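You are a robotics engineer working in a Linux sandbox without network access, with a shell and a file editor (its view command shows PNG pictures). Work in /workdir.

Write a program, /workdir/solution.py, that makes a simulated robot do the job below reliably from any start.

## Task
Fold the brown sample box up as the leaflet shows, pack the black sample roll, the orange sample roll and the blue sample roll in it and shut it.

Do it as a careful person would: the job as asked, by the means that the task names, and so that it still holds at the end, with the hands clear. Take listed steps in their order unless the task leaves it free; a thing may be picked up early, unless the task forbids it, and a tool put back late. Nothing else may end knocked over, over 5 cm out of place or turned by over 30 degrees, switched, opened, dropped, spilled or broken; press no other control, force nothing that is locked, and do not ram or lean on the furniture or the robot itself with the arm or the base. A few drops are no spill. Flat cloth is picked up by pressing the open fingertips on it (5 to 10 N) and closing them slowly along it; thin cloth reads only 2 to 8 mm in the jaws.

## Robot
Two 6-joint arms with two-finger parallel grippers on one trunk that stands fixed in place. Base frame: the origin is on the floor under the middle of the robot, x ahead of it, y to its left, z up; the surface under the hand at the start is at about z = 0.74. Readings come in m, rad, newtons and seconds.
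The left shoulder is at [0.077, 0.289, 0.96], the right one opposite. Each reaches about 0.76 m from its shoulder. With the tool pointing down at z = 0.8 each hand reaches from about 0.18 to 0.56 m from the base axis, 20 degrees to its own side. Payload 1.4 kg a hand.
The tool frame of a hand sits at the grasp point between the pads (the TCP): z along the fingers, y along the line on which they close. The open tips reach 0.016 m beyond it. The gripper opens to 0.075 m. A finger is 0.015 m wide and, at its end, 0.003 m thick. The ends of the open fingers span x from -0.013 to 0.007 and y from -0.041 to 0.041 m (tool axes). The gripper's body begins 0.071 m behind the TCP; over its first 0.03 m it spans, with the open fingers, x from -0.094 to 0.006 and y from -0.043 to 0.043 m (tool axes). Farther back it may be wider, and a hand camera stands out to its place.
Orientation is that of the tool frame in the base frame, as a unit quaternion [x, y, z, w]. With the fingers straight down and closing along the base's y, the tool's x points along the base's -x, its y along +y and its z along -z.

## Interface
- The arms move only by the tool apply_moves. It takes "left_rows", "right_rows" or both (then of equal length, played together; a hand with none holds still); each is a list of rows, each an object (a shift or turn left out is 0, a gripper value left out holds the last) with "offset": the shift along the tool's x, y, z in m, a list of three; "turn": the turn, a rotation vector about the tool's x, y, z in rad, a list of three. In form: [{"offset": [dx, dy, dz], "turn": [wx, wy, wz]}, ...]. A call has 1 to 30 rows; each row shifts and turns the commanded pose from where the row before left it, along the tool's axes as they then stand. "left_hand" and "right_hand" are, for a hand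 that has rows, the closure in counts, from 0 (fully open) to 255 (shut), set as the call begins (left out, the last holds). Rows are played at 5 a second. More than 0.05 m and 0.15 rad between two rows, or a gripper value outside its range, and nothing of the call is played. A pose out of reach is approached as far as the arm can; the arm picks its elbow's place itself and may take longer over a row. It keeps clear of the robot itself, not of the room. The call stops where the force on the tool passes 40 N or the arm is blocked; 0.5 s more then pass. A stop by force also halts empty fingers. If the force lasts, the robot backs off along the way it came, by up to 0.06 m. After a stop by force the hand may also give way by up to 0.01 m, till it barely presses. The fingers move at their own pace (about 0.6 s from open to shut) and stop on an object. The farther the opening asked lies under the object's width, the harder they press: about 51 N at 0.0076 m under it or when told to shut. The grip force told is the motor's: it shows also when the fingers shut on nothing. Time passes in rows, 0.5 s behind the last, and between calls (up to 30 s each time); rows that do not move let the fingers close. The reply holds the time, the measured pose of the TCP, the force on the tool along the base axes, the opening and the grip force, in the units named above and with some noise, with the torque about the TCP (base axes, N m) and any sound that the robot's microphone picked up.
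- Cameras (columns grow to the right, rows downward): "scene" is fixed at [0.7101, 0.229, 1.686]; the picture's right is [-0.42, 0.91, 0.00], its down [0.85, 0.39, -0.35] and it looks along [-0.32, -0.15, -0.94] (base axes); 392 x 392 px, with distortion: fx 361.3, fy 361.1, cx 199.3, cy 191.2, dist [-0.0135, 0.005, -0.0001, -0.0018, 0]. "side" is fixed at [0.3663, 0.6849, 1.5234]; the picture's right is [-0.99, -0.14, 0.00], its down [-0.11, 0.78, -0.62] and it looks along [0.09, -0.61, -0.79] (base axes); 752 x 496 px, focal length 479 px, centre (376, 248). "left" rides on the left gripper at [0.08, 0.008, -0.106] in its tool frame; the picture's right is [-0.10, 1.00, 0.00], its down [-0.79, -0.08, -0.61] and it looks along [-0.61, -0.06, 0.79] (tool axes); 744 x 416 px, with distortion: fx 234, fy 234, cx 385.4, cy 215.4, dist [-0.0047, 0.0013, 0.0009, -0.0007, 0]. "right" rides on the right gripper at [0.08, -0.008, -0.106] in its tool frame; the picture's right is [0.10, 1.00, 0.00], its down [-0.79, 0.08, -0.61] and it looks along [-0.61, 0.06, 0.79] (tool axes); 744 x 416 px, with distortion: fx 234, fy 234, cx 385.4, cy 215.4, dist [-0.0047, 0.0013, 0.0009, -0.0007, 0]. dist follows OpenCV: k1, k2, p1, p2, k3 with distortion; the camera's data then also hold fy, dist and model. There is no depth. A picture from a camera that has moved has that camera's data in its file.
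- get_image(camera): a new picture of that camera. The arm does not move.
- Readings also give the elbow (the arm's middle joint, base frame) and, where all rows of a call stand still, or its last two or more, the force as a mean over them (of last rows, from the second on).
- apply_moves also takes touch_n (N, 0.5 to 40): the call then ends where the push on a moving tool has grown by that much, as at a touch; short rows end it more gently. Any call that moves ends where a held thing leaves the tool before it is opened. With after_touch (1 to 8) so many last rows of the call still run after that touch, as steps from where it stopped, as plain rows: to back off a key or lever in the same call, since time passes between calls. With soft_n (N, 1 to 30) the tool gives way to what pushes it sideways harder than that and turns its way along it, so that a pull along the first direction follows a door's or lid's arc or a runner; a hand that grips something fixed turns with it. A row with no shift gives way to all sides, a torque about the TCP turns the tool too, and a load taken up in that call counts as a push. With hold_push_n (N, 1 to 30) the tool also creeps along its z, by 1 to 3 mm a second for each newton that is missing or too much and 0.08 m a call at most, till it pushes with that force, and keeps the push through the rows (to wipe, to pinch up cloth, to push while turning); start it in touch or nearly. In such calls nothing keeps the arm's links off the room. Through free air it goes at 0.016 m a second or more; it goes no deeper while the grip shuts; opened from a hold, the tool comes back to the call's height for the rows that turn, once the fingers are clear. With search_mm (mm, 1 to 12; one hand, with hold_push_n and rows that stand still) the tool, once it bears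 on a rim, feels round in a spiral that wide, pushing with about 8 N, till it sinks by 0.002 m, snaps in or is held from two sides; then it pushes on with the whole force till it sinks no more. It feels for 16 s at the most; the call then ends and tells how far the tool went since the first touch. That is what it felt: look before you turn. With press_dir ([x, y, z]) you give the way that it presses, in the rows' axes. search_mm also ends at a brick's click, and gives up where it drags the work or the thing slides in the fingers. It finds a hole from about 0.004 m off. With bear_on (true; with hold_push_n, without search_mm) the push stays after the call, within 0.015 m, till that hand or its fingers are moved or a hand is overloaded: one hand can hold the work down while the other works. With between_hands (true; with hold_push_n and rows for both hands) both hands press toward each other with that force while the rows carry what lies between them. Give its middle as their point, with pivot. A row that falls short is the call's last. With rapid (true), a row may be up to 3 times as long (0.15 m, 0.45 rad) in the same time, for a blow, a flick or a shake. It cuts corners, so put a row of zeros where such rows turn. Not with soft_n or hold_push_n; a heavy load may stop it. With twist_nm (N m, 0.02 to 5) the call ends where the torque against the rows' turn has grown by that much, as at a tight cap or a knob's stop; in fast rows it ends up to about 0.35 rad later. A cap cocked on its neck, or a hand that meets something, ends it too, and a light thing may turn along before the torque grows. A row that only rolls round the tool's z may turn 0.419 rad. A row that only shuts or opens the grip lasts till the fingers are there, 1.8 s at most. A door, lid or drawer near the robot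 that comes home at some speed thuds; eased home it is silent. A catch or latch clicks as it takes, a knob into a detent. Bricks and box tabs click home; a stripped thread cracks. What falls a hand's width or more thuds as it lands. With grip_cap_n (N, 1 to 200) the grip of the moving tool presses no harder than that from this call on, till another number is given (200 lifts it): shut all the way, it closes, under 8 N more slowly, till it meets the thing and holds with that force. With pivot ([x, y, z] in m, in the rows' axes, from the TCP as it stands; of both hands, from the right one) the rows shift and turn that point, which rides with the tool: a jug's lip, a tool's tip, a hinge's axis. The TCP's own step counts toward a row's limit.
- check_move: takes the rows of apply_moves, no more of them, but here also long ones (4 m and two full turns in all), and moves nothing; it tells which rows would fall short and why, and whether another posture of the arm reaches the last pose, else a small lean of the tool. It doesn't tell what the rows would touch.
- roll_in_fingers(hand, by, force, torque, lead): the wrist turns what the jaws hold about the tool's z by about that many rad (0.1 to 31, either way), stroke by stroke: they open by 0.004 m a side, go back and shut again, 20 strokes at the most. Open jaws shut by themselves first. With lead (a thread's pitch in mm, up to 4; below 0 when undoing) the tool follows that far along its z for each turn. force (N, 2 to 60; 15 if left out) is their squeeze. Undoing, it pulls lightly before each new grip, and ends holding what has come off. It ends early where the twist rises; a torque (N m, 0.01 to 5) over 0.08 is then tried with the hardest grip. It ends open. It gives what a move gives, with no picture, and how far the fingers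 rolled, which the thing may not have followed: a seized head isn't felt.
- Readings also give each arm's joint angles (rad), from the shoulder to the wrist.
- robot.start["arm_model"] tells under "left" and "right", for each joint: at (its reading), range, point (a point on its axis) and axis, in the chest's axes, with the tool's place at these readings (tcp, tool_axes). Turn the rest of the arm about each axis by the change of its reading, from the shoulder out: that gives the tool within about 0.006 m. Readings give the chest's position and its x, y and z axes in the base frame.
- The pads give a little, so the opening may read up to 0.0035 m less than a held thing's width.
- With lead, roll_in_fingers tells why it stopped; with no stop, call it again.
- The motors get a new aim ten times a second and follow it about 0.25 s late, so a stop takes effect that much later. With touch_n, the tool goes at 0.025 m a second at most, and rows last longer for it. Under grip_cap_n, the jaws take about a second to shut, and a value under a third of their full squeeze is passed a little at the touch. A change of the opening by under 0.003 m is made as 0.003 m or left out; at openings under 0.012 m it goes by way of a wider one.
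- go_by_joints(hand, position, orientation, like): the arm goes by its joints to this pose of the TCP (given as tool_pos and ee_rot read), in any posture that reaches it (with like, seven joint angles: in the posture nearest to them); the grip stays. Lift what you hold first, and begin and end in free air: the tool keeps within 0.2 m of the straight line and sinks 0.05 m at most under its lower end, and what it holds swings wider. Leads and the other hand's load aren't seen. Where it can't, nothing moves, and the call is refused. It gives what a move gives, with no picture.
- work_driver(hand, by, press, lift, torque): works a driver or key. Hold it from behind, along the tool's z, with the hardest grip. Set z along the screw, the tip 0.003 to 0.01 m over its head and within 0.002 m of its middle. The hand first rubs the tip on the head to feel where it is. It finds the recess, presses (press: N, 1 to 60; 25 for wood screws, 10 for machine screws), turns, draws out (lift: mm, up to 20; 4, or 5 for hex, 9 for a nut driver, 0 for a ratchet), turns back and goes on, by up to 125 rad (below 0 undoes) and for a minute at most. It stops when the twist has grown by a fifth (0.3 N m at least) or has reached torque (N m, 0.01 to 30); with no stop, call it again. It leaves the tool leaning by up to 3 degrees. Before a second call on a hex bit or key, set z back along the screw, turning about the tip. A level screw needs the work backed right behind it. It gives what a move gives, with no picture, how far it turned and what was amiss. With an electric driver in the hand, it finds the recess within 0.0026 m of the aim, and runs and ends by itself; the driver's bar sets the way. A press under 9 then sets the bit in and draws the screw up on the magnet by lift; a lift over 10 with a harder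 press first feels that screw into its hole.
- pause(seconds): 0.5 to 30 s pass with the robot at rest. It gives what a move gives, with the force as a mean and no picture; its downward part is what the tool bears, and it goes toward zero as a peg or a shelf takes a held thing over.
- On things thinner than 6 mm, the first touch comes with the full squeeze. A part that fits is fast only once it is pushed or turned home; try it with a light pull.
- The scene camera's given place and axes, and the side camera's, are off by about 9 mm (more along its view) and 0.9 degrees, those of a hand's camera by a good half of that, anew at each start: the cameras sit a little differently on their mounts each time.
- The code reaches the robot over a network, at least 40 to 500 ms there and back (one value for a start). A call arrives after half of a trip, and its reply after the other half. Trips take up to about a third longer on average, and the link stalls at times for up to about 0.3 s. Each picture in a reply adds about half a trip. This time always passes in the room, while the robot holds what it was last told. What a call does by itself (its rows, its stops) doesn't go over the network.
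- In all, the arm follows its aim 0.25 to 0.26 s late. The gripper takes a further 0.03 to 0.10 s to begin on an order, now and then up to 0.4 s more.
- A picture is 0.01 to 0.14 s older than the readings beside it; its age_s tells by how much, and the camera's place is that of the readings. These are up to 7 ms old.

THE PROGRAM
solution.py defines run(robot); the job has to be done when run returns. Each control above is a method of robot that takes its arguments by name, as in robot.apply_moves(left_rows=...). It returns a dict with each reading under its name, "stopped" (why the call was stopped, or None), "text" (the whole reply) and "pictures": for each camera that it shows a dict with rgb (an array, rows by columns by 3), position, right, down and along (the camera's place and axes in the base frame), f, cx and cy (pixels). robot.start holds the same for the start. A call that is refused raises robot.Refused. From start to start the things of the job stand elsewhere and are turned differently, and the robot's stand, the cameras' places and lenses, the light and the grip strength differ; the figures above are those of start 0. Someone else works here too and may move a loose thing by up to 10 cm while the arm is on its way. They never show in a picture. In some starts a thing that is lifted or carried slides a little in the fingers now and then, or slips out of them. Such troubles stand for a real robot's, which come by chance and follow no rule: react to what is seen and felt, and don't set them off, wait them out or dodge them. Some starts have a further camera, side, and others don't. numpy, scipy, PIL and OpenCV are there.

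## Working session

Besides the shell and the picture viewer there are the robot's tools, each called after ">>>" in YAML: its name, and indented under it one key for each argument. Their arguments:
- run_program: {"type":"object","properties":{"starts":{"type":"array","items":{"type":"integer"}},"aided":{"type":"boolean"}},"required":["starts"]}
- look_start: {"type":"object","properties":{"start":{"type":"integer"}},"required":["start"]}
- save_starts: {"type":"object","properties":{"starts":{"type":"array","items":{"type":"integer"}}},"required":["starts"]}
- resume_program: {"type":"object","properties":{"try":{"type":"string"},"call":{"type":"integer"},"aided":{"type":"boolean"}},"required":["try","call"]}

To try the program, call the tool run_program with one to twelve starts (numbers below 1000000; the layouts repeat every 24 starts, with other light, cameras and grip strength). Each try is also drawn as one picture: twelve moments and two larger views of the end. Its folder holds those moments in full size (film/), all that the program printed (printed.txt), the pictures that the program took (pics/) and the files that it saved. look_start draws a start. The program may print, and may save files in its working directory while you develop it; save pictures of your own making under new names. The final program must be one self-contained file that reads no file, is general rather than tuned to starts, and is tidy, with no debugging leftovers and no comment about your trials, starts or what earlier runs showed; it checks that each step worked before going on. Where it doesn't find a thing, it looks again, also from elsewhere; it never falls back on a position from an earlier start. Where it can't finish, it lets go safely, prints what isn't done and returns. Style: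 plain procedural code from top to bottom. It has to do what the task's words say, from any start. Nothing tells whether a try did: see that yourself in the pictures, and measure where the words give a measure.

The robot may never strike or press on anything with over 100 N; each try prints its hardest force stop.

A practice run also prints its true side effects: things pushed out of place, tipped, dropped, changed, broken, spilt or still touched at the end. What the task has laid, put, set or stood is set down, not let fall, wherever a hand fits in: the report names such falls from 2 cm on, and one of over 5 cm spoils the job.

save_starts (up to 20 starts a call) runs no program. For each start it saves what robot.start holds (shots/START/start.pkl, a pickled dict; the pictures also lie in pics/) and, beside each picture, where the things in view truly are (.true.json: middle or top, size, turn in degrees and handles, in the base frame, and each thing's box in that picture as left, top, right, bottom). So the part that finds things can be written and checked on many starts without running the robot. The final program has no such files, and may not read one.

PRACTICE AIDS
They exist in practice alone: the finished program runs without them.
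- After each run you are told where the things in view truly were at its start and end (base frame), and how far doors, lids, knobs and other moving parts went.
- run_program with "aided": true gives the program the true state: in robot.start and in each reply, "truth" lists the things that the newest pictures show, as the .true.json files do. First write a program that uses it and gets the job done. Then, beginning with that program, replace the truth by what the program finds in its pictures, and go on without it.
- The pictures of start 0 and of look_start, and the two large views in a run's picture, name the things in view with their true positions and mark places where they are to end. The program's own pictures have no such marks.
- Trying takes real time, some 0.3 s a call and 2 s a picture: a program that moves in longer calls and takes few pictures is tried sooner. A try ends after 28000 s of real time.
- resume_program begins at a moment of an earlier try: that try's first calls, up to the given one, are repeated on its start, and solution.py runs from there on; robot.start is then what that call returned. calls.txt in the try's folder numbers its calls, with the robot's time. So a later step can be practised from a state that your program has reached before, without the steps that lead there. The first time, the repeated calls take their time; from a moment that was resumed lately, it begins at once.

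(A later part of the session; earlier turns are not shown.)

```bash
cd /workdir; cat src/e_fold.py
```

```text
# ------------------------------------------------------------------ where to work

PLACE_GRID = np.stack(np.meshgrid(np.arange(0.34, 0.541, 0.0125), np.arange(0.03, 0.39, 0.025), np.arange(-30, 76, 5),
                                  indexing='ij'), -1)
PLACES = PLACE_GRID.reshape(-1, 3)


def place_of(box):
    return np.array([box[0, 3], box[1, 3], yaw_of(box)])


def lying_at(places):
    boxes = np.tile(np.eye(4), (*places.shape[:-1], 1, 1))
    yaw = places[..., 2]
    boxes[..., 0, 0], boxes[..., 0, 1], boxes[..., 1, 0], boxes[..., 1, 1] = cos(yaw), -sin(yaw), sin(yaw), cos(yaw)
    boxes[..., :2, 3], boxes[..., 2, 3] = places[..., :2], TABLE
    return boxes


def rate(hand, boxes, ways, near=None):
    """For each box pose and each way (a row of tool poses in the box's frame), the ease of its hardest pose."""
    return ease(hand, boxes[..., None, None, :, :] @ ways, near).min(-1)


def rank(ways):
    return np.linspace(0, 0.12, len(ways))


def rate_places(*needs):
    """How well each of PLACES suits all needs, which are pairs of a hand and its ways, best way first."""
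    worth = np.minimum(room(lying_at(PLACES)), 0.6)
    for hand, ways in needs:
        open_places = worth > 0
        suits = rate(hand, lying_at(PLACES[open_places]), ways) - rank(ways)
        worth[open_places] = np.minimum(worth[open_places], suits.max(-1))
    near_by = ndimage.grey_erosion(worth.reshape(PLACE_GRID.shape[:3]), footprint=ndimage.generate_binary_structure(3, 1))
    return np.where(worth > 0, (worth + near_by.ravel().clip(0)) / 2, worth)


def best_way(hand, ways, near=None):
    suits = np.minimum(rate(hand, now.box, ways, near), 0.6) - rank(ways)
    return int(suits.argmax()), suits.max()


def journey(places):
    way = places - place_of(now.box)
    return np.hypot(way[..., 0], way[..., 1]) + 0.003 * np.abs(way[..., 2])


def command_for(hand, tool, box=None):
    """The pose to ask for, so that the fingers stand at this pose in the box as the hand's own camera saw it."""
    return (now.seen[hand] if box is None else box) @ tool @ shift(-now.tips[hand])


def pushing(hand, tool, force, point=TIP, box=None):
    box = now.seen[hand] if box is None else box
    return loaded(hand, command_for(hand, tool, box), box[:3, :3] @ force, point)


def in_box(hand):
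    return inverse(now.seen[hand]) @ reading(hand) @ shift(now.tips[hand])


def approach(hand, tool, width, height=0.83):
    set_jaws(hand, width, rows=1)
    now.seen[hand] = now.box
    travel(hand, command_for(hand, tool), height)
    look(hand)


def withdraw(hand, rise=0.06):
    move(hand, reading(hand), shift(Z * rise) @ reading(hand))
    look(hand)


# ------------------------------------------------------------------ sliding the blank

def drag_to(hand, goal):
    """Press on a side wall and its ear, which are small enough to turn on the table, and slide toward goal."""
    push, parts = 11, np.linspace(0, 1, 7)
    spots = [(0.101 * su, 0.08 * sv, CARD) for su, side in ((-1, 'left side'), (1, 'right side')) for sv in (-1, 1)
             if now.folds[side] < 15]
    tools = np.array([tip_at(spot, downward(yaw, pitch)) for pitch in (0, 15, -15, 28, -28) for yaw in (0, 180)
                      for spot in spots])
    start = place_of(now.box)
    boxes = lying_at(start + np.outer(parts, goal - start))
    suits = np.minimum.accumulate(rate(hand, boxes, np.stack([shift(Z * z) @ tools for z in (-0.012, 0.05)], 1)))
    reached = (suits > 0.25).sum(0)
    worth = reached + np.minimum(suits[reached - 1, np.arange(len(tools))], 0.6) - 0.02 * np.arange(len(tools))
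    tool, count = tools[worth.argmax()], reached[worth.argmax()]
    if count < 2:
        raise Stuck('the blank lies where I cannot slide it')
    approach(hand, shift(Z * 0.05) @ tool, 0.055)
    move(hand, command_for(hand, shift(Z * 0.01) @ tool))
    look(hand)
    move(hand, pushing(hand, tool, -push * Z), step=0.01)
    boxes = boxes[:count] @ inverse(boxes[0]) @ now.seen[hand]
    spot = carried(boxes @ tool, TIP)
    lead = 0.3 * (spot[-1] - spot[0]) / np.linalg.norm(spot[-1] - spot[0])
    move(hand, *[loaded(hand, command_for(hand, tool, box), push * (lead - Z)) for box in boxes[1:]],
         step=0.015, turn_step=0.07)
    now.box = boxes[-1]
    withdraw(hand, 0.05)


def drag_for(*needs):
    for _ in range(5):
        worth = rate_places(*needs)
        here = min(room(now.box), *[best_way(hand, ways)[1] for hand, ways in needs])
        if here > 0.6 * worth.max():
            return
        drag_to('left', PLACES[(worth - 0.5 * journey(PLACES)).argmax()])
    if here < 0:
        raise Stuck('I cannot slide the blank to where I can fold it')


# ------------------------------------------------------------------ raising an ear from the table

def ear_signs(ear):
    return np.sign(PANELS[ear][1])


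def ear_roller(ear, yaw, anchor, width, lean):
    """The tool with one fingertip on the anchor and the other leant up beyond the ear's end; and that first tip."""
    tip = np.array([0.001, -ear_signs(ear)[1] * cos(yaw) * width / 2, TIP[2]])
    return tip_at(anchor, spin(PANELS[ear][2], lean) @ downward(yaw), tip), tip


def ear_anchor(ear):
    return np.array([*PANELS[ear][1], CARD]) - 0.012 * ear_signs(ear)[1] * Y


def ear_lift_ways(ear):
    return np.array([[ear_roller(ear, yaw, ear_anchor(ear) + Z * z, 0.06, lean)[0]
                      for z, lean in ((0.05, 0), (-0.012, 0), (-0.012, 26))] for yaw in (0, 180)])


def lift_ear(hand, ear):
    """Squeeze the ear's cut end against a finger that stands on the side wall, and roll; each go leaves it higher."""
    out, push = ear_signs(ear)[1] * Y, 16
    length = np.abs(corners({}, [ear])[:, 1]).max() - 0.0832
    for _ in range(7):
        yaw, width, anchor = 180 * best_way(hand, ear_lift_ways(ear))[0], length + 0.019, ear_anchor(ear)
        tool, tip = ear_roller(ear, yaw, anchor, width, -np.degrees(CARD / width))
        approach(hand, shift(Z * 0.05) @ tool, width, 0.8)
        move(hand, command_for(hand, shift(Z * 0.011) @ tool))
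        look(hand)
        move(hand, pushing(hand, shift(Z * 0.002) @ tool, -push * Z, tip * [1, 0.25, 1]), step=0.006)
        set_jaws(hand, 0, 6, 5)
        look(hand)
        anchor = carried(in_box(hand), ear_roller(ear, yaw, anchor, opening(hand), 0)[1]) * [1, 1, 0] + CARD * Z
        for lean in (8, 18, 28, 36):
            tool, tip = ear_roller(ear, yaw, anchor - out * 0.0002 * (lean - 8), opening(hand), lean)
            command = pushing(hand, tool, -push * (Z + 0.3 * out), tip)
            if opening(hand) < 0.02 or ease(hand, command, floor=0) < 0 or not move(hand, command, turn_step=0.1):
                break
        set_jaws(hand, max(opening(hand) + 0.012, 0.05))
        withdraw(hand)
        if now.folds[ear] > 24:
            return
    raise Stuck(f'the {ear} does not come up')


# ------------------------------------------------------------------ folding a panel that is held by its faces

def grips_on(spot, headings):
    """Tool poses in the flat blank, with the fingertips at a spot and the card between the pads."""
    return np.array([tip_at((*spot, CARD / 2), pose_of((0, 0, 0), np.c_[np.cross(up, heading(h)), up, heading(h)]))
                     for h in headings for up in (Z, -Z)])


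def in_steps(stages, size=8):
    """Folds that pass through the stages, each of which names only what changes."""
    steps = [stages[0]]
    for stage in stages[1:]:
        first = steps[-1]
        count = int(np.ceil(max(abs(stage[k] - first.get(k, 0)) for k in stage) / size))
        steps += [{**first, **{k: first.get(k, 0) + (stage[k] - first.get(k, 0)) * (i + 1) / count for k in stage}}
                  for i in range(count)]
    return steps


def ear_turn(ear):
    su, sv = ear_signs(ear)
    side = PANELS[ear][0]
    return SimpleNamespace(panel=ear, out=sv * Y, width=0.03, hold=0.5,
                           grips=grips_on((0.101 * su, 0.097 * sv), -90 * sv - su * sv * np.array([30, 25, 35, 20, 40, 45])),
                           stages=[{ear: 70, side: 0}, {side: 62}, {side: 25, ear: 55}])


def side_turn(ear):
    su, sv = ear_signs(ear)
    side = PANELS[ear][0]
    return SimpleNamespace(panel=side, out=su * X, width=0.04, hold=30,
                           grips=grips_on((0.096 * su, 0.083 * sv), 90 + 90 * su + su * np.array([0, 10, -10, 20, 30])),
                           stages=[{side: 62}, {side: 150}, {side: 86}])


def turn_ways(turn):
    frames = [frame(turn.panel, folds) for folds in in_steps(turn.stages, 25)]
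    back = shift(-0.05 * Z)
    return np.array([[shift(0.035 * turn.out) @ frames[0] @ grip @ back, frames[-1] @ grip @ back]
                     + [each @ grip for each in frames] for grip in turn.grips])


def take_from_below(hand, turn, grip):
    """Slide the lower finger along the table under the slightly raised panel, and shut the jaws on it."""
    stand = frame(turn.panel, turn.stages[0])
    tool, face = stand @ grip, stand[:3, 2]
    lower = carried(tool, [(x, 0, TIP[2]) for x in (-0.005, 0.006)]) - face * (turn.width / 2 + 0.0025)
    tool = shift(Z * (0.002 - lower[:, 2].min())) @ tool
    rim = carried(frame(turn.panel, now.folds), RIMS[turn.panel][0])
    under = ((carried(tool, TIP) - rim) @ face).max() - turn.width / 2

    def standing(gap, back):
        return shift(turn.out * (under + gap) / -(turn.out @ face)) @ tool @ shift(-back * Z)

    approach(hand, standing(0.011, 0.045), turn.width)
    settle(hand, command_for(hand, standing(0.011, 0.025)))
    look(hand)
    move(hand, *[trailed(hand, command_for(hand, standing(gap, 0))) for gap in (0.01, -0.002)], step=0.01)
    set_jaws(hand, 0, 60, 4)
    slid = reading(hand)[:3, 3] - command_for(hand, stand @ grip)[:3, 3]
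    now.seen[hand] = shift(slid * [1, 1, 0]) @ now.seen[hand]
    return 0.001 < opening(hand) < 0.005


def carry_for(hand, tool, *needs):
    """With the box held at this tool pose, bring it to the best place for what comes next."""
    start = place_of(now.seen[hand])
    worth = rate_places(*needs)
    places = PLACES[worth > 0]
    boxes = lying_at(start + np.array([0.33, 0.67, 1])[:, None, None] * (places - start))
    holdable = rate(hand, boxes, np.array([[tool, tool @ shift(-0.05 * Z)]]))[..., 0].min(0)
    worth = np.minimum(worth[worth > 0], 2 * holdable) - 0.5 * journey(places)
    if len(places) and holdable[worth.argmax()] > 0:
        boxes = boxes[:, worth.argmax()] @ inverse(lying_at(start)) @ now.seen[hand]
        move(hand, *[command_for(hand, tool, box) for box in boxes], step=0.02, turn_step=0.1)
        now.seen[hand] = boxes[-1]


def let_go(hand, tool, width):
    set_jaws(hand, width)
    move(hand, command_for(hand, tool @ shift(-0.06 * Z)))
    now.box = now.seen[hand]
    look(hand)


def fold_by_faces(hand, turn, *needs):
    """Turn a held panel about its crease; the far side of the blank bears on the table and takes the moment."""
    grip = turn.grips[best_way(hand, turn_ways(turn))[0]]
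    tools = [shift(0.004 * Z) @ frame(turn.panel, folds) @ grip for folds in in_steps(turn.stages)]
    if take_from_below(hand, turn, grip):
        top = len(in_steps(turn.stages[:-1]))
        move(hand, *[command_for(hand, tool) for tool in tools[1:top]])
        wait(turn.hold)
        move(hand, *[command_for(hand, tool) for tool in tools[top:]])
        carry_for(hand, tools[-1], *needs)
        let_go(hand, tools[-1], turn.width)
    else:
        let_go(hand, in_box(hand), turn.width)


def raise_side(ear, *needs):
    hand, side = 'left', PANELS[ear][0]
    for _ in range(6):
        if now.folds[side] > 66:
            return
        if now.folds[side] > 18:
            fold_by_faces(hand, side_turn(ear), *needs)
        else:
            drag_for((hand, ear_lift_ways(ear)), (hand, turn_ways(ear_turn(ear))))
            if now.folds[ear] < 24:
                lift_ear(hand, ear)
            fold_by_faces(hand, ear_turn(ear), (hand, turn_ways(side_turn(ear))))
    raise Stuck(f'the {side} does not stand up')
```

```bash
cd /workdir; cat src/f_front.py; cat src/z_dev.py; cat exp/f1.py exp/f2.py; cat mk
```

```text
# ------------------------------------------------------------------ one hand holds the floor down, the other pushes

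def clearance(tools, width, points):
    """Least gap between the gripper, at each of these poses, and the points."""
    x, y, z = np.moveaxis(carried(inverse(tools), points), -1, 0)
    y, up = np.abs(y) - width / 2, TIP[2] - z
    back = 0.0025 + np.maximum(0.18 * up, 0.43 * up - 0.0075)
    finger = np.max([x - 0.007, (-0.005 - up - x) * 0.7, -0.052 - x, -y, y - back, -up, up - 0.09], 0)
    body = np.max([x - 0.008, -0.094 - x, y + width / 2 - 0.045, 0.083 - up], 0)
    camera = np.max([x - 0.1, -x, y + width / 2 - 0.025, 0.1 - up, up - 0.15], 0)
    return np.min([finger, body, camera], 0).min(-1)


def rim_points(folds, panels):
    return np.vstack([carried(frame(panel, folds), RIMS[panel][0][::5]) for panel in panels])


def leaning(yaw, toward, lean):
    """Fingers down, then the wrist leant toward a heading."""
    return spin(heading(toward + 90), lean) @ downward(yaw)


def hold_ways(away):
    """Ways to stand the shut fingers on the floor, at the end away (1 back, -1 front) and leaning out there."""
    tools = np.array([tip_at((0, 0.02 * away, CARD), leaning(yaw, 90 * away + aside, lean))
                      for aside in (0, 25, -25) for lean in (30, 20, 40) for yaw in range(0, 360, 30)])
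    return np.stack([shift(Z * z) @ tools for z in (0, 0.06, -0.015)], 1)


def hold_down(hand, ways, work, push=18):
    """Press the floor on the table, clear of the poses at which the other hand will work."""
    index, suits = best_way(hand, ways, arm_balls(OTHER[hand], now.box @ work))
    print('hold', index, suits)
    approach(hand, ways[index, 1], 0)
    move(hand, command_for(hand, shift(0.012 * Z) @ ways[index, 0]))
    move(hand, pushing(hand, ways[index, 0], -push * Z), step=0.012)


# ------------------------------------------------------------------ the ears

# ear's angle; fingertips inward from the ear's crease and outward along the side wall; the tool's lean outward
EAR_SWEEP = [(-0.016, 0.039, 16), (0.002, 0.040, 16), (0.017, 0.033, 12), (0.026, 0.020, 5), (0.029, 0.004, 0),
             (0.029, -0.011, -3), (0.027, -0.022, -6), (0.023, -0.031, -8)]


def ear_sweep_ways(ear):
    su, sv = ear_signs(ear)
    turns = [spin(su * Y, lean) @ downward(yaw * sv + aside, pitch) for lean in (0, -12, 10)
             for yaw, pitch in ((-90, 27), (90, -10), (90, 0)) for aside in (0, -20, 20, -40, 40)]
    ways = np.array([[tip_at((su * (0.0855 - inward), sv * (0.0832 + outward), 0.013), spin(su * Y, lean) @ turn)
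                      for inward, outward, lean in EAR_SWEEP] for turn in turns])
    return np.concatenate([shift(0.05 * Z) @ ways[:, :1], ways, shift(0.055 * Z) @ ways[:, -2:-1]], 1)


def sweep_ear(hand, ear, way):
    """Push the ear round with the shut fingers, well past square, since it springs back."""
    approach(hand, way[0], 0)
    settle(hand, command_for(hand, shift(0.02 * Z) @ way[1]))
    for tool in way[1:-1]:
        move(hand, trailed(hand, command_for(hand, tool), 7), step=0.012)
    tell('  end', hand)
    move(hand, *[command_for(hand, tool) for tool in (way[-3], way[-1])], step=0.02)
    look(hand)


def turn_ears_in(hand, ears):
    holder = OTHER[hand]
    ways = {ear: ear_sweep_ways(ear) for ear in ears}
    ways = {ear: each[best_way(hand, each)[0]] for ear, each in ways.items()}
    park(hand)
    hold_down(holder, hold_ways(-ear_signs(ears[0])[1]), np.vstack(list(ways.values())))
    for ear in ears:
        sweep_ear(hand, ear, ways[ear])
    park(hand)
    withdraw(holder)


# ------------------------------------------------------------------ tipping the box by a side wall

def tipping(sv, angles, spot):
    """Ways to hold a side wall at v = spot and tip the box about its front (sv -1) or back (1) crease."""
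    tips = np.array([spin(-sv * X, angle, np.array([0, 0.0866 * sv, 0])) for angle in angles])
    ways = []
    for slant in (30, 20, 40, 10):
        for su, side in ((-1, 'left side'), (1, 'right side')):
            for grip in grips_on((0.099 * su, spot), [90 + 90 * su - su * sv * slant]):
                tool = frame(side, {side: np.clip(now.folds[side], 72, 90)}) @ grip
                ways.append([tool @ shift(-0.05 * Z), *(tips @ tool)])
    return np.array(ways)


def take_from_above(hand, tool, width=0.04):
    approach(hand, tool @ shift(-0.05 * Z), width)
    settle(hand, command_for(hand, tool @ shift(-0.03 * Z)))
    look(hand)
    move(hand, trailed(hand, command_for(hand, tool)), step=0.015)
    set_jaws(hand, 0, 60, 4)
    return 0.001 < opening(hand)


def raise_front_strip(hand, *needs):
    """Tip the box on its nose: the table bends the front wall, which then stays off the table."""
    ways = tipping(-1, np.arange(0, 71, 10), -0.05)
    index, suits = best_way(hand, ways)
    print('tip', index, suits)
    tools = ways[index, 1:]
    if take_from_above(hand, tools[0]):
        for i, tool in enumerate(tools[1:]):
            move(hand, pushing(hand, tool, -min(3 + i, 6) * Z))
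        wait(30)
        move(hand, *[command_for(hand, tool) for tool in tools[::-1]])
        carry_for(hand, shift(0.004 * Z) @ tools[0], *needs)
    let_go(hand, tools[0], 0.04)


# ------------------------------------------------------------------ the front wall

def strip(front, top, inner):
    return frame('inner wall', {'front wall': front, 'wall top': top, 'inner wall': inner})


# front wall, wall top, inner wall; the tool's lean; the push along v and z
ROLL_OVER = [(30, 0, 0, 28, 0, 0), (55, 3, 2, 28, 1, 1), (78, 6, 4, 25, 2.5, 0), (92, 12, 9, 20, 5, -2),
             (93, 35, 12, 14, 5, -5), (93, 55, 13, 8, 1, -8), (88, 65, 25, 4, -3, -12)]
ROLL_WIDTH, ROLL_AT = 0.05, -0.03


def roll_over_ways():
    """The finger that is nearer to the lid follows one spot of the inner wall; the other ends outside the front wall."""
    ways = []
    for pitch in (25, 18, 32):
        tools = [tip_at(carried(strip(*folds), (ROLL_AT, -0.16, 0)), spin(X, lean) @ downward(0, pitch),
                        TIP + Y * (ROLL_WIDTH / 2 + 0.001)) for *folds, lean, _, _ in ROLL_OVER]
        pinch, aside = [tip_at((ROLL_AT, -0.0832, 0.015), downward(0, each)) for each in (pitch, 38)]
        start = shift(0, -0.025, 0) @ tools[0]
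        ways.append([shift(0.06 * Z) @ start, start, *tools, pinch, aside, shift(0.06 * Z) @ aside])
    return np.array(ways)


def top_press_ways():
    tools = np.array([tip_at((u, -0.082, 0.041), leaning(yaw, toward, lean)) for lean, toward in
                      ((0, 0), (12, 90), (12, 180), (20, 90), (20, 135)) for u in (0.045, 0.06) for yaw in (90, -90, 60, -60)])
    return np.stack([shift(Z * z) @ tools for z in (0, 0.04, -0.02)], 1)


def press_wall_top(hand):
    ways = top_press_ways()
    index, suits = best_way(hand, ways, arm_balls(OTHER[hand], reading(OTHER[hand])))
    print('press', index, suits)
    tool, above, _ = ways[index]
    move(hand, reading(hand), shift(0.08 * Z) @ reading(hand))
    move(hand, *[command_for(hand, each) for each in (shift(0, 0.06, 0.01) @ above, above)])
    look(hand)
    settle(hand, command_for(hand, shift(0.015 * Z) @ tool))
    for push in (5, 12, 20, 28, 35):
        move(hand, pushing(hand, tool, -push * Z), step=0.008)
        tell(f'  push {push}', hand)
    now.robot.get_image(camera=OTHER[hand])
    withdraw(hand)


def roll_front_wall_over(hand):
    ways = roll_over_ways()
    index, suits = best_way(hand, ways)
    print('roll', index, suits)
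    above, start, *tools, pinch, aside, clear = ways[index]
    hold_down(OTHER[hand], hold_ways(1), ways[index], 25)
    approach(hand, above, ROLL_WIDTH)
    settle(hand, command_for(hand, start))
    for tool, stage in zip(tools, ROLL_OVER):
        move(hand, pushing(hand, tool, [0, *stage[-2:]]), step=0.012)
        tell(f'  {stage[:3]} {(carried(tool, TIP) * 1000).round()}', hand)
    for back in range(4, 30, 2):
        if carried(in_box(hand), TIP)[2] < 0.022:
            break
        move(hand, pushing(hand, tools[-1], [0, -back, -16]), step=0.008)
        tell(f'  back {back}', hand)
    move(hand, *[pushing(hand, pinch, -3 * Z)] * 5, width=0, grip_cap_n=200)
    tell('pinch', hand)
    set_jaws(hand, 0, 14)
    move(hand, command_for(hand, aside))
    tell('aside', hand); mark('pinch')
    press_wall_top(OTHER[hand])
    set_jaws(hand, 0.04)
    move(hand, reading(hand), command_for(hand, clear))
    look(hand)


BACK_EARS, FRONT_EARS = ('left back ear', 'right back ear'), ('left front ear', 'right front ear')


def tray_needs():
    return [*[('left', ear_sweep_ways(ear)[:, ::2]) for ear in BACK_EARS], ('right', hold_ways(-1)[:36]),
            *[('right', ear_sweep_ways(ear)[:, ::2]) for ear in FRONT_EARS], ('left', hold_ways(1)[:36])]


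def roll_over_needs():
    return [('left', hold_ways(1)[:36]), ('left', top_press_ways()), ('right', roll_over_ways()[:, 1::2])]


def wall_holds():
    return np.array([frame(side, {side: np.clip(now.folds[side], 60, 90)}) @ grip
                     for slant in (0, 20, -20) for spot in (0.03, -0.03)
                     for su, side in ((-1, 'left side'), (1, 'right side')) if now.folds[side] > 50
                     for grip in grips_on((0.099 * su, spot), [90 + 90 * su + slant])])


def move_box_for(*needs):
    """Take the box by a side wall and set it where it suits the needs."""
    hand = 'left'
    for _ in range(3):
        worth = rate_places(*needs)
        if min(room(now.box), *[best_way(each, ways)[1] for each, ways in needs]) > 0.6 * worth.max():
            return
        start, goal = place_of(now.box), PLACES[(worth - 0.5 * journey(PLACES)).argmax()]
        tools = wall_holds()
        ways = np.stack([tools, tools @ shift(-0.05 * Z)], 1)
        suits = np.minimum.accumulate(rate(hand, lying_at(np.linspace(start, goal, 5)), ways))
        tool = tools[(np.minimum(suits, 0.5).clip(0).sum(0) - rank(ways)).argmax()]
        if take_from_above(hand, tool):
            tool = shift(0.004 * Z) @ tool
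            carry_for(hand, tool, *needs)
        let_go(hand, tool, 0.04)


# ================= development overlay
import pickle, base64, time
np.set_printoptions(precision=3, suppress=True, linewidth=200)
OLD = {}; exec(OLDSRC, OLD); SH = OLD['SH']; TR = {}
class Spy:
    def __init__(s, robot, n): s.r = robot; s.n = n; s.start = robot.start; s.note(robot.start, 'start')
    def note(s, r, name):
        tr = r.get('truth')
        if tr: TR.update({t['name'].replace('brown sample box', '').strip(): t for t in (tr['things'] if isinstance(tr, dict) else tr)})
        with open('log.pkl', 'ab') as f: pickle.dump((s.n, name, {k: v for k, v in r.items() if k != 'pictures'}, dict(getattr(now, 'command', {})), dict(TR)), f)
        ex = [l for l in r['text'].split('\n') if l and not l.startswith(('left_', 'right_', 'chest', 't:', 'stopped')) and 'allow a turn' not in l and 'stops so far' not in l]
        if name == 'apply_moves' and (ex or r['stopped']): print('   |', s.n, str(r['stopped'] or '')[:80], ' / '.join(ex)[:170])
    def __getattr__(s, name):
        def call(**kw):
            s.n += 1; r = getattr(s.r, name)(**kw); s.note(r, name); return r
        return call
def tfolds(): return {k: TR[k]['now'] if k in TR else 0 for k in SH}
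def tbox(): return lying(*TR['']['centre'][:2], TR['']['yaw'])
def tell(tag='', hand=None):
    s = f"{now.robot.n} {tag} " + ' '.join(f'{SH[k]}{v:.0f}' for k, v in tfolds().items() if abs(v) > 2.5 and (not WATCH or SH[k] in WATCH)) + ' box %.3f %.3f %.0f' % (*TR['']['centre'][:2], TR['']['yaw']) + (' tilt%d' % TR['']['tilt'] if TR['']['tilt'] else '')
    if hand: s += f" tip{(carried(in_box(hand), TIP) * 1000).round().astype(int).tolist()} w{opening(hand) * 1000:.1f} F{(now.box[:3, :3].T @ now.reply[hand + '_contact_force']).round().astype(int).tolist()}".replace(', ', ',')
    print(s)
WATCH = []
def tup(T): return T[:3, 3].copy(), T[:3, :3].copy()
def look(hand):
    cam = now.robot.get_image(camera=hand)['pictures'][hand]; po = OLD['toolof'](hand, cam); w = opening(hand)
    if hand not in now.white:
        c = OLD['find_tips'](cam, po, w); print('tips', hand, c[0] * 1000, c[2]); now.tips[hand], now.white[hand] = c[:2]
    now.box, now.folds = tbox(), tfolds()
    f = OLD['fit']([(cam, *OLD['colours'](cam, now.white[hand]), OLD['gripper_mask'](cam, (po[0] + po[1] @ now.tips[hand], po[1]), w).astype(np.float32))], tup(now.box), {SH[k]: v for k, v in now.folds.items()}, {})
    if f is None or f['found'] < 25: print('   poor fit', f and f['found'])
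    if f is not None: now.seen[hand] = pose_of(*f['box'])
def room(boxes):
    return np.minimum((0.6 - carried(boxes, corners(now.folds))[..., 0].max(-1)) / 0.02, (carried(boxes, (0, 0.068, 0))[..., 0] - 0.28) / 0.03)
def mark(name):
    tell('MARK ' + name); pickle.dump((now.robot.n, {k: v for k, v in vars(now).items() if k not in ('robot', 'reply')}, TR), open(f'state_{name}.pkl', 'wb'))
def traced(name):
    f = globals()[name]
    def g(*a, **k):
        r = f(*a, **k); tell(name + ('' if r is None else f'={r}'), a[0] if isinstance(a[0], str) and a[0] in SIGN else None); return r
    globals()[name] = g
def begin(robot):
    n = 0
    if STATE: n, st, tr = pickle.loads(base64.b64decode(STATE)); vars(now).update(st); TR.update(tr)
    now.robot = Spy(robot, n); now.reply = robot.start
    if 'left_tool_pos' not in now.reply: now.reply = now.robot.pause(seconds=0.5)
    if not STATE:
        now.command = {h: reading(h) for h in SIGN}; now.tips = {h: np.zeros(3) for h in SIGN}; now.white = {}; now.box, now.folds = tbox(), tfolds(); now.seen = {h: now.box for h in SIGN}
def calib(hand):
    set_jaws(hand, 0.075); travel(hand, shift(0.36, 0.3 * SIGN[hand], 0.85) @ downward(0)); look(hand)
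for n in ('drag_to','withdraw','carry_for','let_go','sweep_ear'): traced(n)
def run(robot):
    begin(robot); park('right'); calib('left'); e='left front ear'
    raise_side('right back ear',('left',ear_lift_ways(e)),('left',turn_ways(ear_turn(e)))); mark('rs')
    raise_side(e,*tray_needs()); mark('ls')
    move_box_for(*tray_needs()); park('left'); calib('right'); park('right'); mark('tray')
    turn_ears_in('left',BACK_EARS); mark('be')
    turn_ears_in('right',FRONT_EARS); mark('fe'); WATCH[:]='LS RS LFE RFE FW WT IW'.split()
    move_box_for(*front_needs()); raise_front_strip('left'); mark('strip')
    hold_down('left',hold_behind_ways(),curl_ways()[0],24); curl_front_strip('right'); mark('curl')
    roll_front_wall_over('right'); mark('fw')
for n in ('carry_for','let_go','hold_down'): traced(n)
def run(robot):
    begin(robot); WATCH[:]='LS RS LFE RFE FW WT IW'.split()
    roll_front_wall_over('right'); park('right'); park('left'); mark('fw')
#!/usr/bin/env python3
# ./mk EXP [RUN MARK [CALL]]
import sys,glob,base64,pickle
src=''.join(open(f).read() for f in sorted(glob.glob('/workdir/src/[a-y]_*.py')))
st=''
if len(sys.argv)>2:
    d=glob.glob(f'/workdir/runs/{int(sys.argv[2]):03d}_*')[0]; n,now,TR=pickle.load(open(f'{d}/state_{sys.argv[3]}.pkl','rb'))
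    if len(sys.argv)>4:
        f=open(d+'/log.pkl','rb'); n=int(sys.argv[4])
        while True:
            e=pickle.load(f)
            if e[0]==n: now['command'],TR=e[3],e[4]; break
    st=base64.b64encode(pickle.dumps((n,now,TR))).decode(); print('resume',d.split('/')[-1],n)
src+='\nOLDSRC=%r\nSTATE=%r\n'%(open('/workdir/exp/lib.py').read()+open('/workdir/exp/see.py').read(),st)+open('/workdir/src/z_dev.py').read()+open(f'/workdir/exp/{sys.argv[1]}.py').read()
compile(src,'s','exec'); open('/workdir/solution.py','w').write(src)
```

>>> resume_program:
  try: "046_start16"
  call: 323
  aided: true

```text
start 16: the program ran to its end; ended at 605 s after 45 calls; force stops 0; side effects: none; picture: runs/053_start16/film.png
truly, at the start (base frame, m): brown sample box middle [0.401, 0.112, 0.741], turned 2.0 degrees; black sample roll middle [0.259, -0.205, 0.752], turned -180.0 degrees; brown sample box inside top [0.401, 0.114, 0.743], turned 2.0 degrees; orange sample roll middle [0.545, -0.114, 0.752], turned 149.0 degrees; blue sample roll middle [0.496, -0.197, 0.752], turned -14.0 degrees; brown sample box left side middle [0.301, 0.109, 0.741], turned to 0.0 degrees (shut 90.0, open 0.0); brown sample box left front ear middle [0.305, 0.003, 0.741], turned to 0.0 degrees (shut 90.0, open 0.0); brown sample box left back ear middle [0.298, 0.214, 0.741], turned to 0.0 degrees (shut 90.0, open 0.0); brown sample box front wall middle [0.405, 0.007, 0.741], turned to -0.0 degrees (shut 90.0, open 0.0); brown sample box inner wall middle [0.406, -0.038, 0.741], turned to 0.0 degrees (shut 90.0, open 0.0); brown sample box wall top middle [0.406, -0.016, 0.741], turned to 0.0 degrees (shut 90.0, open 0.0); brown sample box back wall middle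 [0.398, 0.218, 0.741], turned to -0.0 degrees (shut 90.0, open 0.0); brown sample box right side middle [0.502, 0.116, 0.741], turned to 0.0 degrees (shut 90.0, open 0.0); brown sample box right front ear middle [0.505, 0.009, 0.741], turned to 0.0 degrees (shut 90.0, open 0.0); brown sample box left lid wing middle [0.303, 0.318, 0.741], turned to 0.0 degrees (shut 90.0, open 0.0); brown sample box right back ear middle [0.498, 0.221, 0.741], turned to 0.0 degrees (shut 90.0, open 0.0)
truly, at the end (base frame, m): brown sample box middle [0.4, 0.203, 0.742], turned -12.0 degrees; black sample roll middle [0.259, -0.205, 0.752], turned -180.0 degrees; brown sample box inside top [0.4, 0.205, 0.743], turned -12.0 degrees; orange sample roll middle [0.545, -0.114, 0.752], turned 149.0 degrees; blue sample roll middle [0.496, -0.197, 0.752], turned -14.0 degrees; brown sample box inner wall middle [0.378, 0.099, 0.796], turned to 15.8 degrees (shut 90.0, open 0.0); brown sample box wall top middle [0.377, 0.094, 0.774], turned to 38.5 degrees (shut 90.0, open 0.0); brown sample box front wall middle [0.379, 0.106, 0.756], turned to 49.9 degrees (shut 90.0, open 0.0); brown sample box left front ear middle [0.322, 0.13, 0.764], turned to 79.4 degrees (shut 90.0, open 0.0); brown sample box right front ear middle [0.442, 0.107, 0.763], turned to 85.9 degrees (shut 90.0, open 0.0); brown sample box left side middle [0.317, 0.22, 0.76], turned to 81.3 degrees (shut 90.0, open 0.0); brown sample box right side middle [0.482, 0.185, 0.76], turned to 82.1 degrees (shut 90.0, open 0.0); brown sample box left back ear middle [0.356, 0.304, 0.763], turned to 71.3 degrees (shut 90.0, open 0.0); brown sample box right back ear middle [0.482, 0.279, 0.763], turned to 66.5 degrees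 (shut 90.0, open 0.0); brown sample box back wall middle [0.422, 0.306, 0.741], turned to -0.0 degrees (shut 90.0, open 0.0); leaflet middle [0.774, 0.072, 0.873], turned -91.0 degrees
truly, parts that move: brown sample box left side turns from 90 (shut) to 0 (open) degrees: 0 at the start, 0 to 82.9 on the way, 81.3 at the end; brown sample box left front ear turns from 90 (shut) to 0 (open) degrees: 0 at the start, 0 to 116.6 on the way, 79.4 at the end; brown sample box left back ear turns from 90 (shut) to 0 (open) degrees: 0 at the start, 0 to 71.4 on the way, 71.3 at the end; brown sample box front wall turns from 90 (shut) to 0 (open) degrees: -0 at the start, -0 to 94.6 on the way, 49.9 at the end; brown sample box inner wall turns from 90 (shut) to 0 (open) degrees: 0 at the start, 0 to 33.4 on the way, 15.8 at the end; brown sample box wall top turns from 90 (shut) to 0 (open) degrees: 0 at the start, 0 to 63.7 on the way, 38.5 at the end; brown sample box back wall turns from 90 (shut) to 0 (open) degrees: -0 at the start, -0.2 to 0.1 on the way, -0 at the end; brown sample box right side turns from 90 (shut) to 0 (open) degrees: 0 at the start, 0 to 82.6 on the way, 82.1 at the end
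83 LFE80 RFE85 FW58 WT3 box 0.406 0.165 -5 tip[-30,-149,49] w49.9 F[0,-2,-2]
337   (78, 6, 4) [ -30. -121.   63.] LS79 RS82 LFE87 RFE88 FW81 WT4 IW4 box 0.406 0.165 -5 tip[-31,-119,65] w49.9 F[-1,-3,-1]
338   (92, 12, 9) [-30. -98.  64.] LS79 RS82 LFE107 RFE118 FW93 WT14 IW10 box 0.406 0.165 -5 tip[-31,-94,65] w49.9 F[0,-5,3]
339   (93, 35, 12) [-30. -85.  58.] LS78 RS81 LFE117 RFE130 FW95 WT41 IW12 box 0.406 0.165 -5 tip[-32,-80,56] w49.9 F[-3,-10,3]
340   (93, 55, 13) [-30. -78.  50.] LS78 RS81 LFE113 RFE124 FW94 WT57 IW13 box 0.406 0.165 -5 tip[-33,-78,49] w50.2 F[0,-2,7]
341   (88, 65, 25) [-30. -79.  43.] LS81 RS81 LFE115 RFE115 FW93 WT64 IW15 box 0.406 0.165 -5 tip[-33,-81,45] w50.2 F[-2,-1,10]
342   back 4 LS81 RS81 LFE114 RFE114 FW93 WT58 IW31 box 0.406 0.165 -5 tip[-35,-82,40] w50.5 F[0,5,15]
343   back 6 LS82 RS82 LFE114 RFE114 FW93 WT58 IW33 box 0.406 0.165 -5 tip[-35,-83,39] w50.5 F[0,5,14]
344   back 8 LS82 RS82 LFE114 RFE114 FW93 WT58 IW33 box 0.406 0.165 -5 tip[-35,-85,38] w50.8 F[1,10,14]
   | 345 stopped in row 2 (right hand): the arm was blocked (hand on something outside);  
345   back 10 LS82 RS82 LFE99 RFE99 FW92 WT57 IW26 box 0.410 0.174 -6 tip[-27,-67,48] w50.2 F[2,2,3]
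346   back 12 LS83 RS82 LFE78 RFE86 FW41 WT38 IW16 box 0.409 0.179 -7 tip[-72,-189,9] w50.5 F[0,5,12]
347 pinch LS83 RS82 LFE78 RFE86 FW41 WT38 IW16 box 0.409 0.179 -7 tip[-52,-147,3] w0.0 F[-2,-5,4]
349 aside LS82 RS82 LFE79 RFE86 FW48 WT38 IW16 box 0.409 0.182 -7 tip[-49,-133,6] w0.0 F[1,2,-2]
349 MARK pinch LS82 RS82 LFE79 RFE86 FW48 WT38 IW16 box 0.409 0.182 -7
press 7 0.5639740978067747
356   push 5 LS82 RS82 LFE80 RFE86 FW50 WT38 IW16 box 0.413 0.193 -8 tip[82,-94,106] w0.0 F[7,-3,1]
357   push 12 LS82 RS82 LFE80 RFE86 FW50 WT38 IW16 box 0.413 0.193 -8 tip[70,-95,83] w0.0 F[-9,4,-1]
358   push 20 LS82 RS82 LFE80 RFE86 FW50 WT38 IW16 box 0.412 0.194 -8 tip[60,-98,59] w0.0 F[-4,2,0]
359   push 28 LS82 RS82 LFE79 RFE86 FW49 WT38 IW16 box 0.406 0.196 -10 tip[49,-102,39] w0.0 F[-6,2,1]
360   push 35 LS82 RS82 LFE79 RFE86 FW42 WT43 IW16 box 0.400 0.199 -11 tip[41,-106,22] w0.0 F[6,-2,1]
   poor fit None
   | 367  right hand out of reach, approached as far as the arm can: row 1 (row 1: the arm would meet the other arm; short by 0.032 m and 0.0 rad)
   | 368  left hand out of reach, approached as far as the arm can: row 1 (row 1: joint 4 at its end (1 is at the shoulder); short by 0.033 m and 0.0 rad)
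368 MARK fw LS81 RS82 LFE79 RFE86 FW50 WT38 IW16 box 0.400 0.203 -12
```

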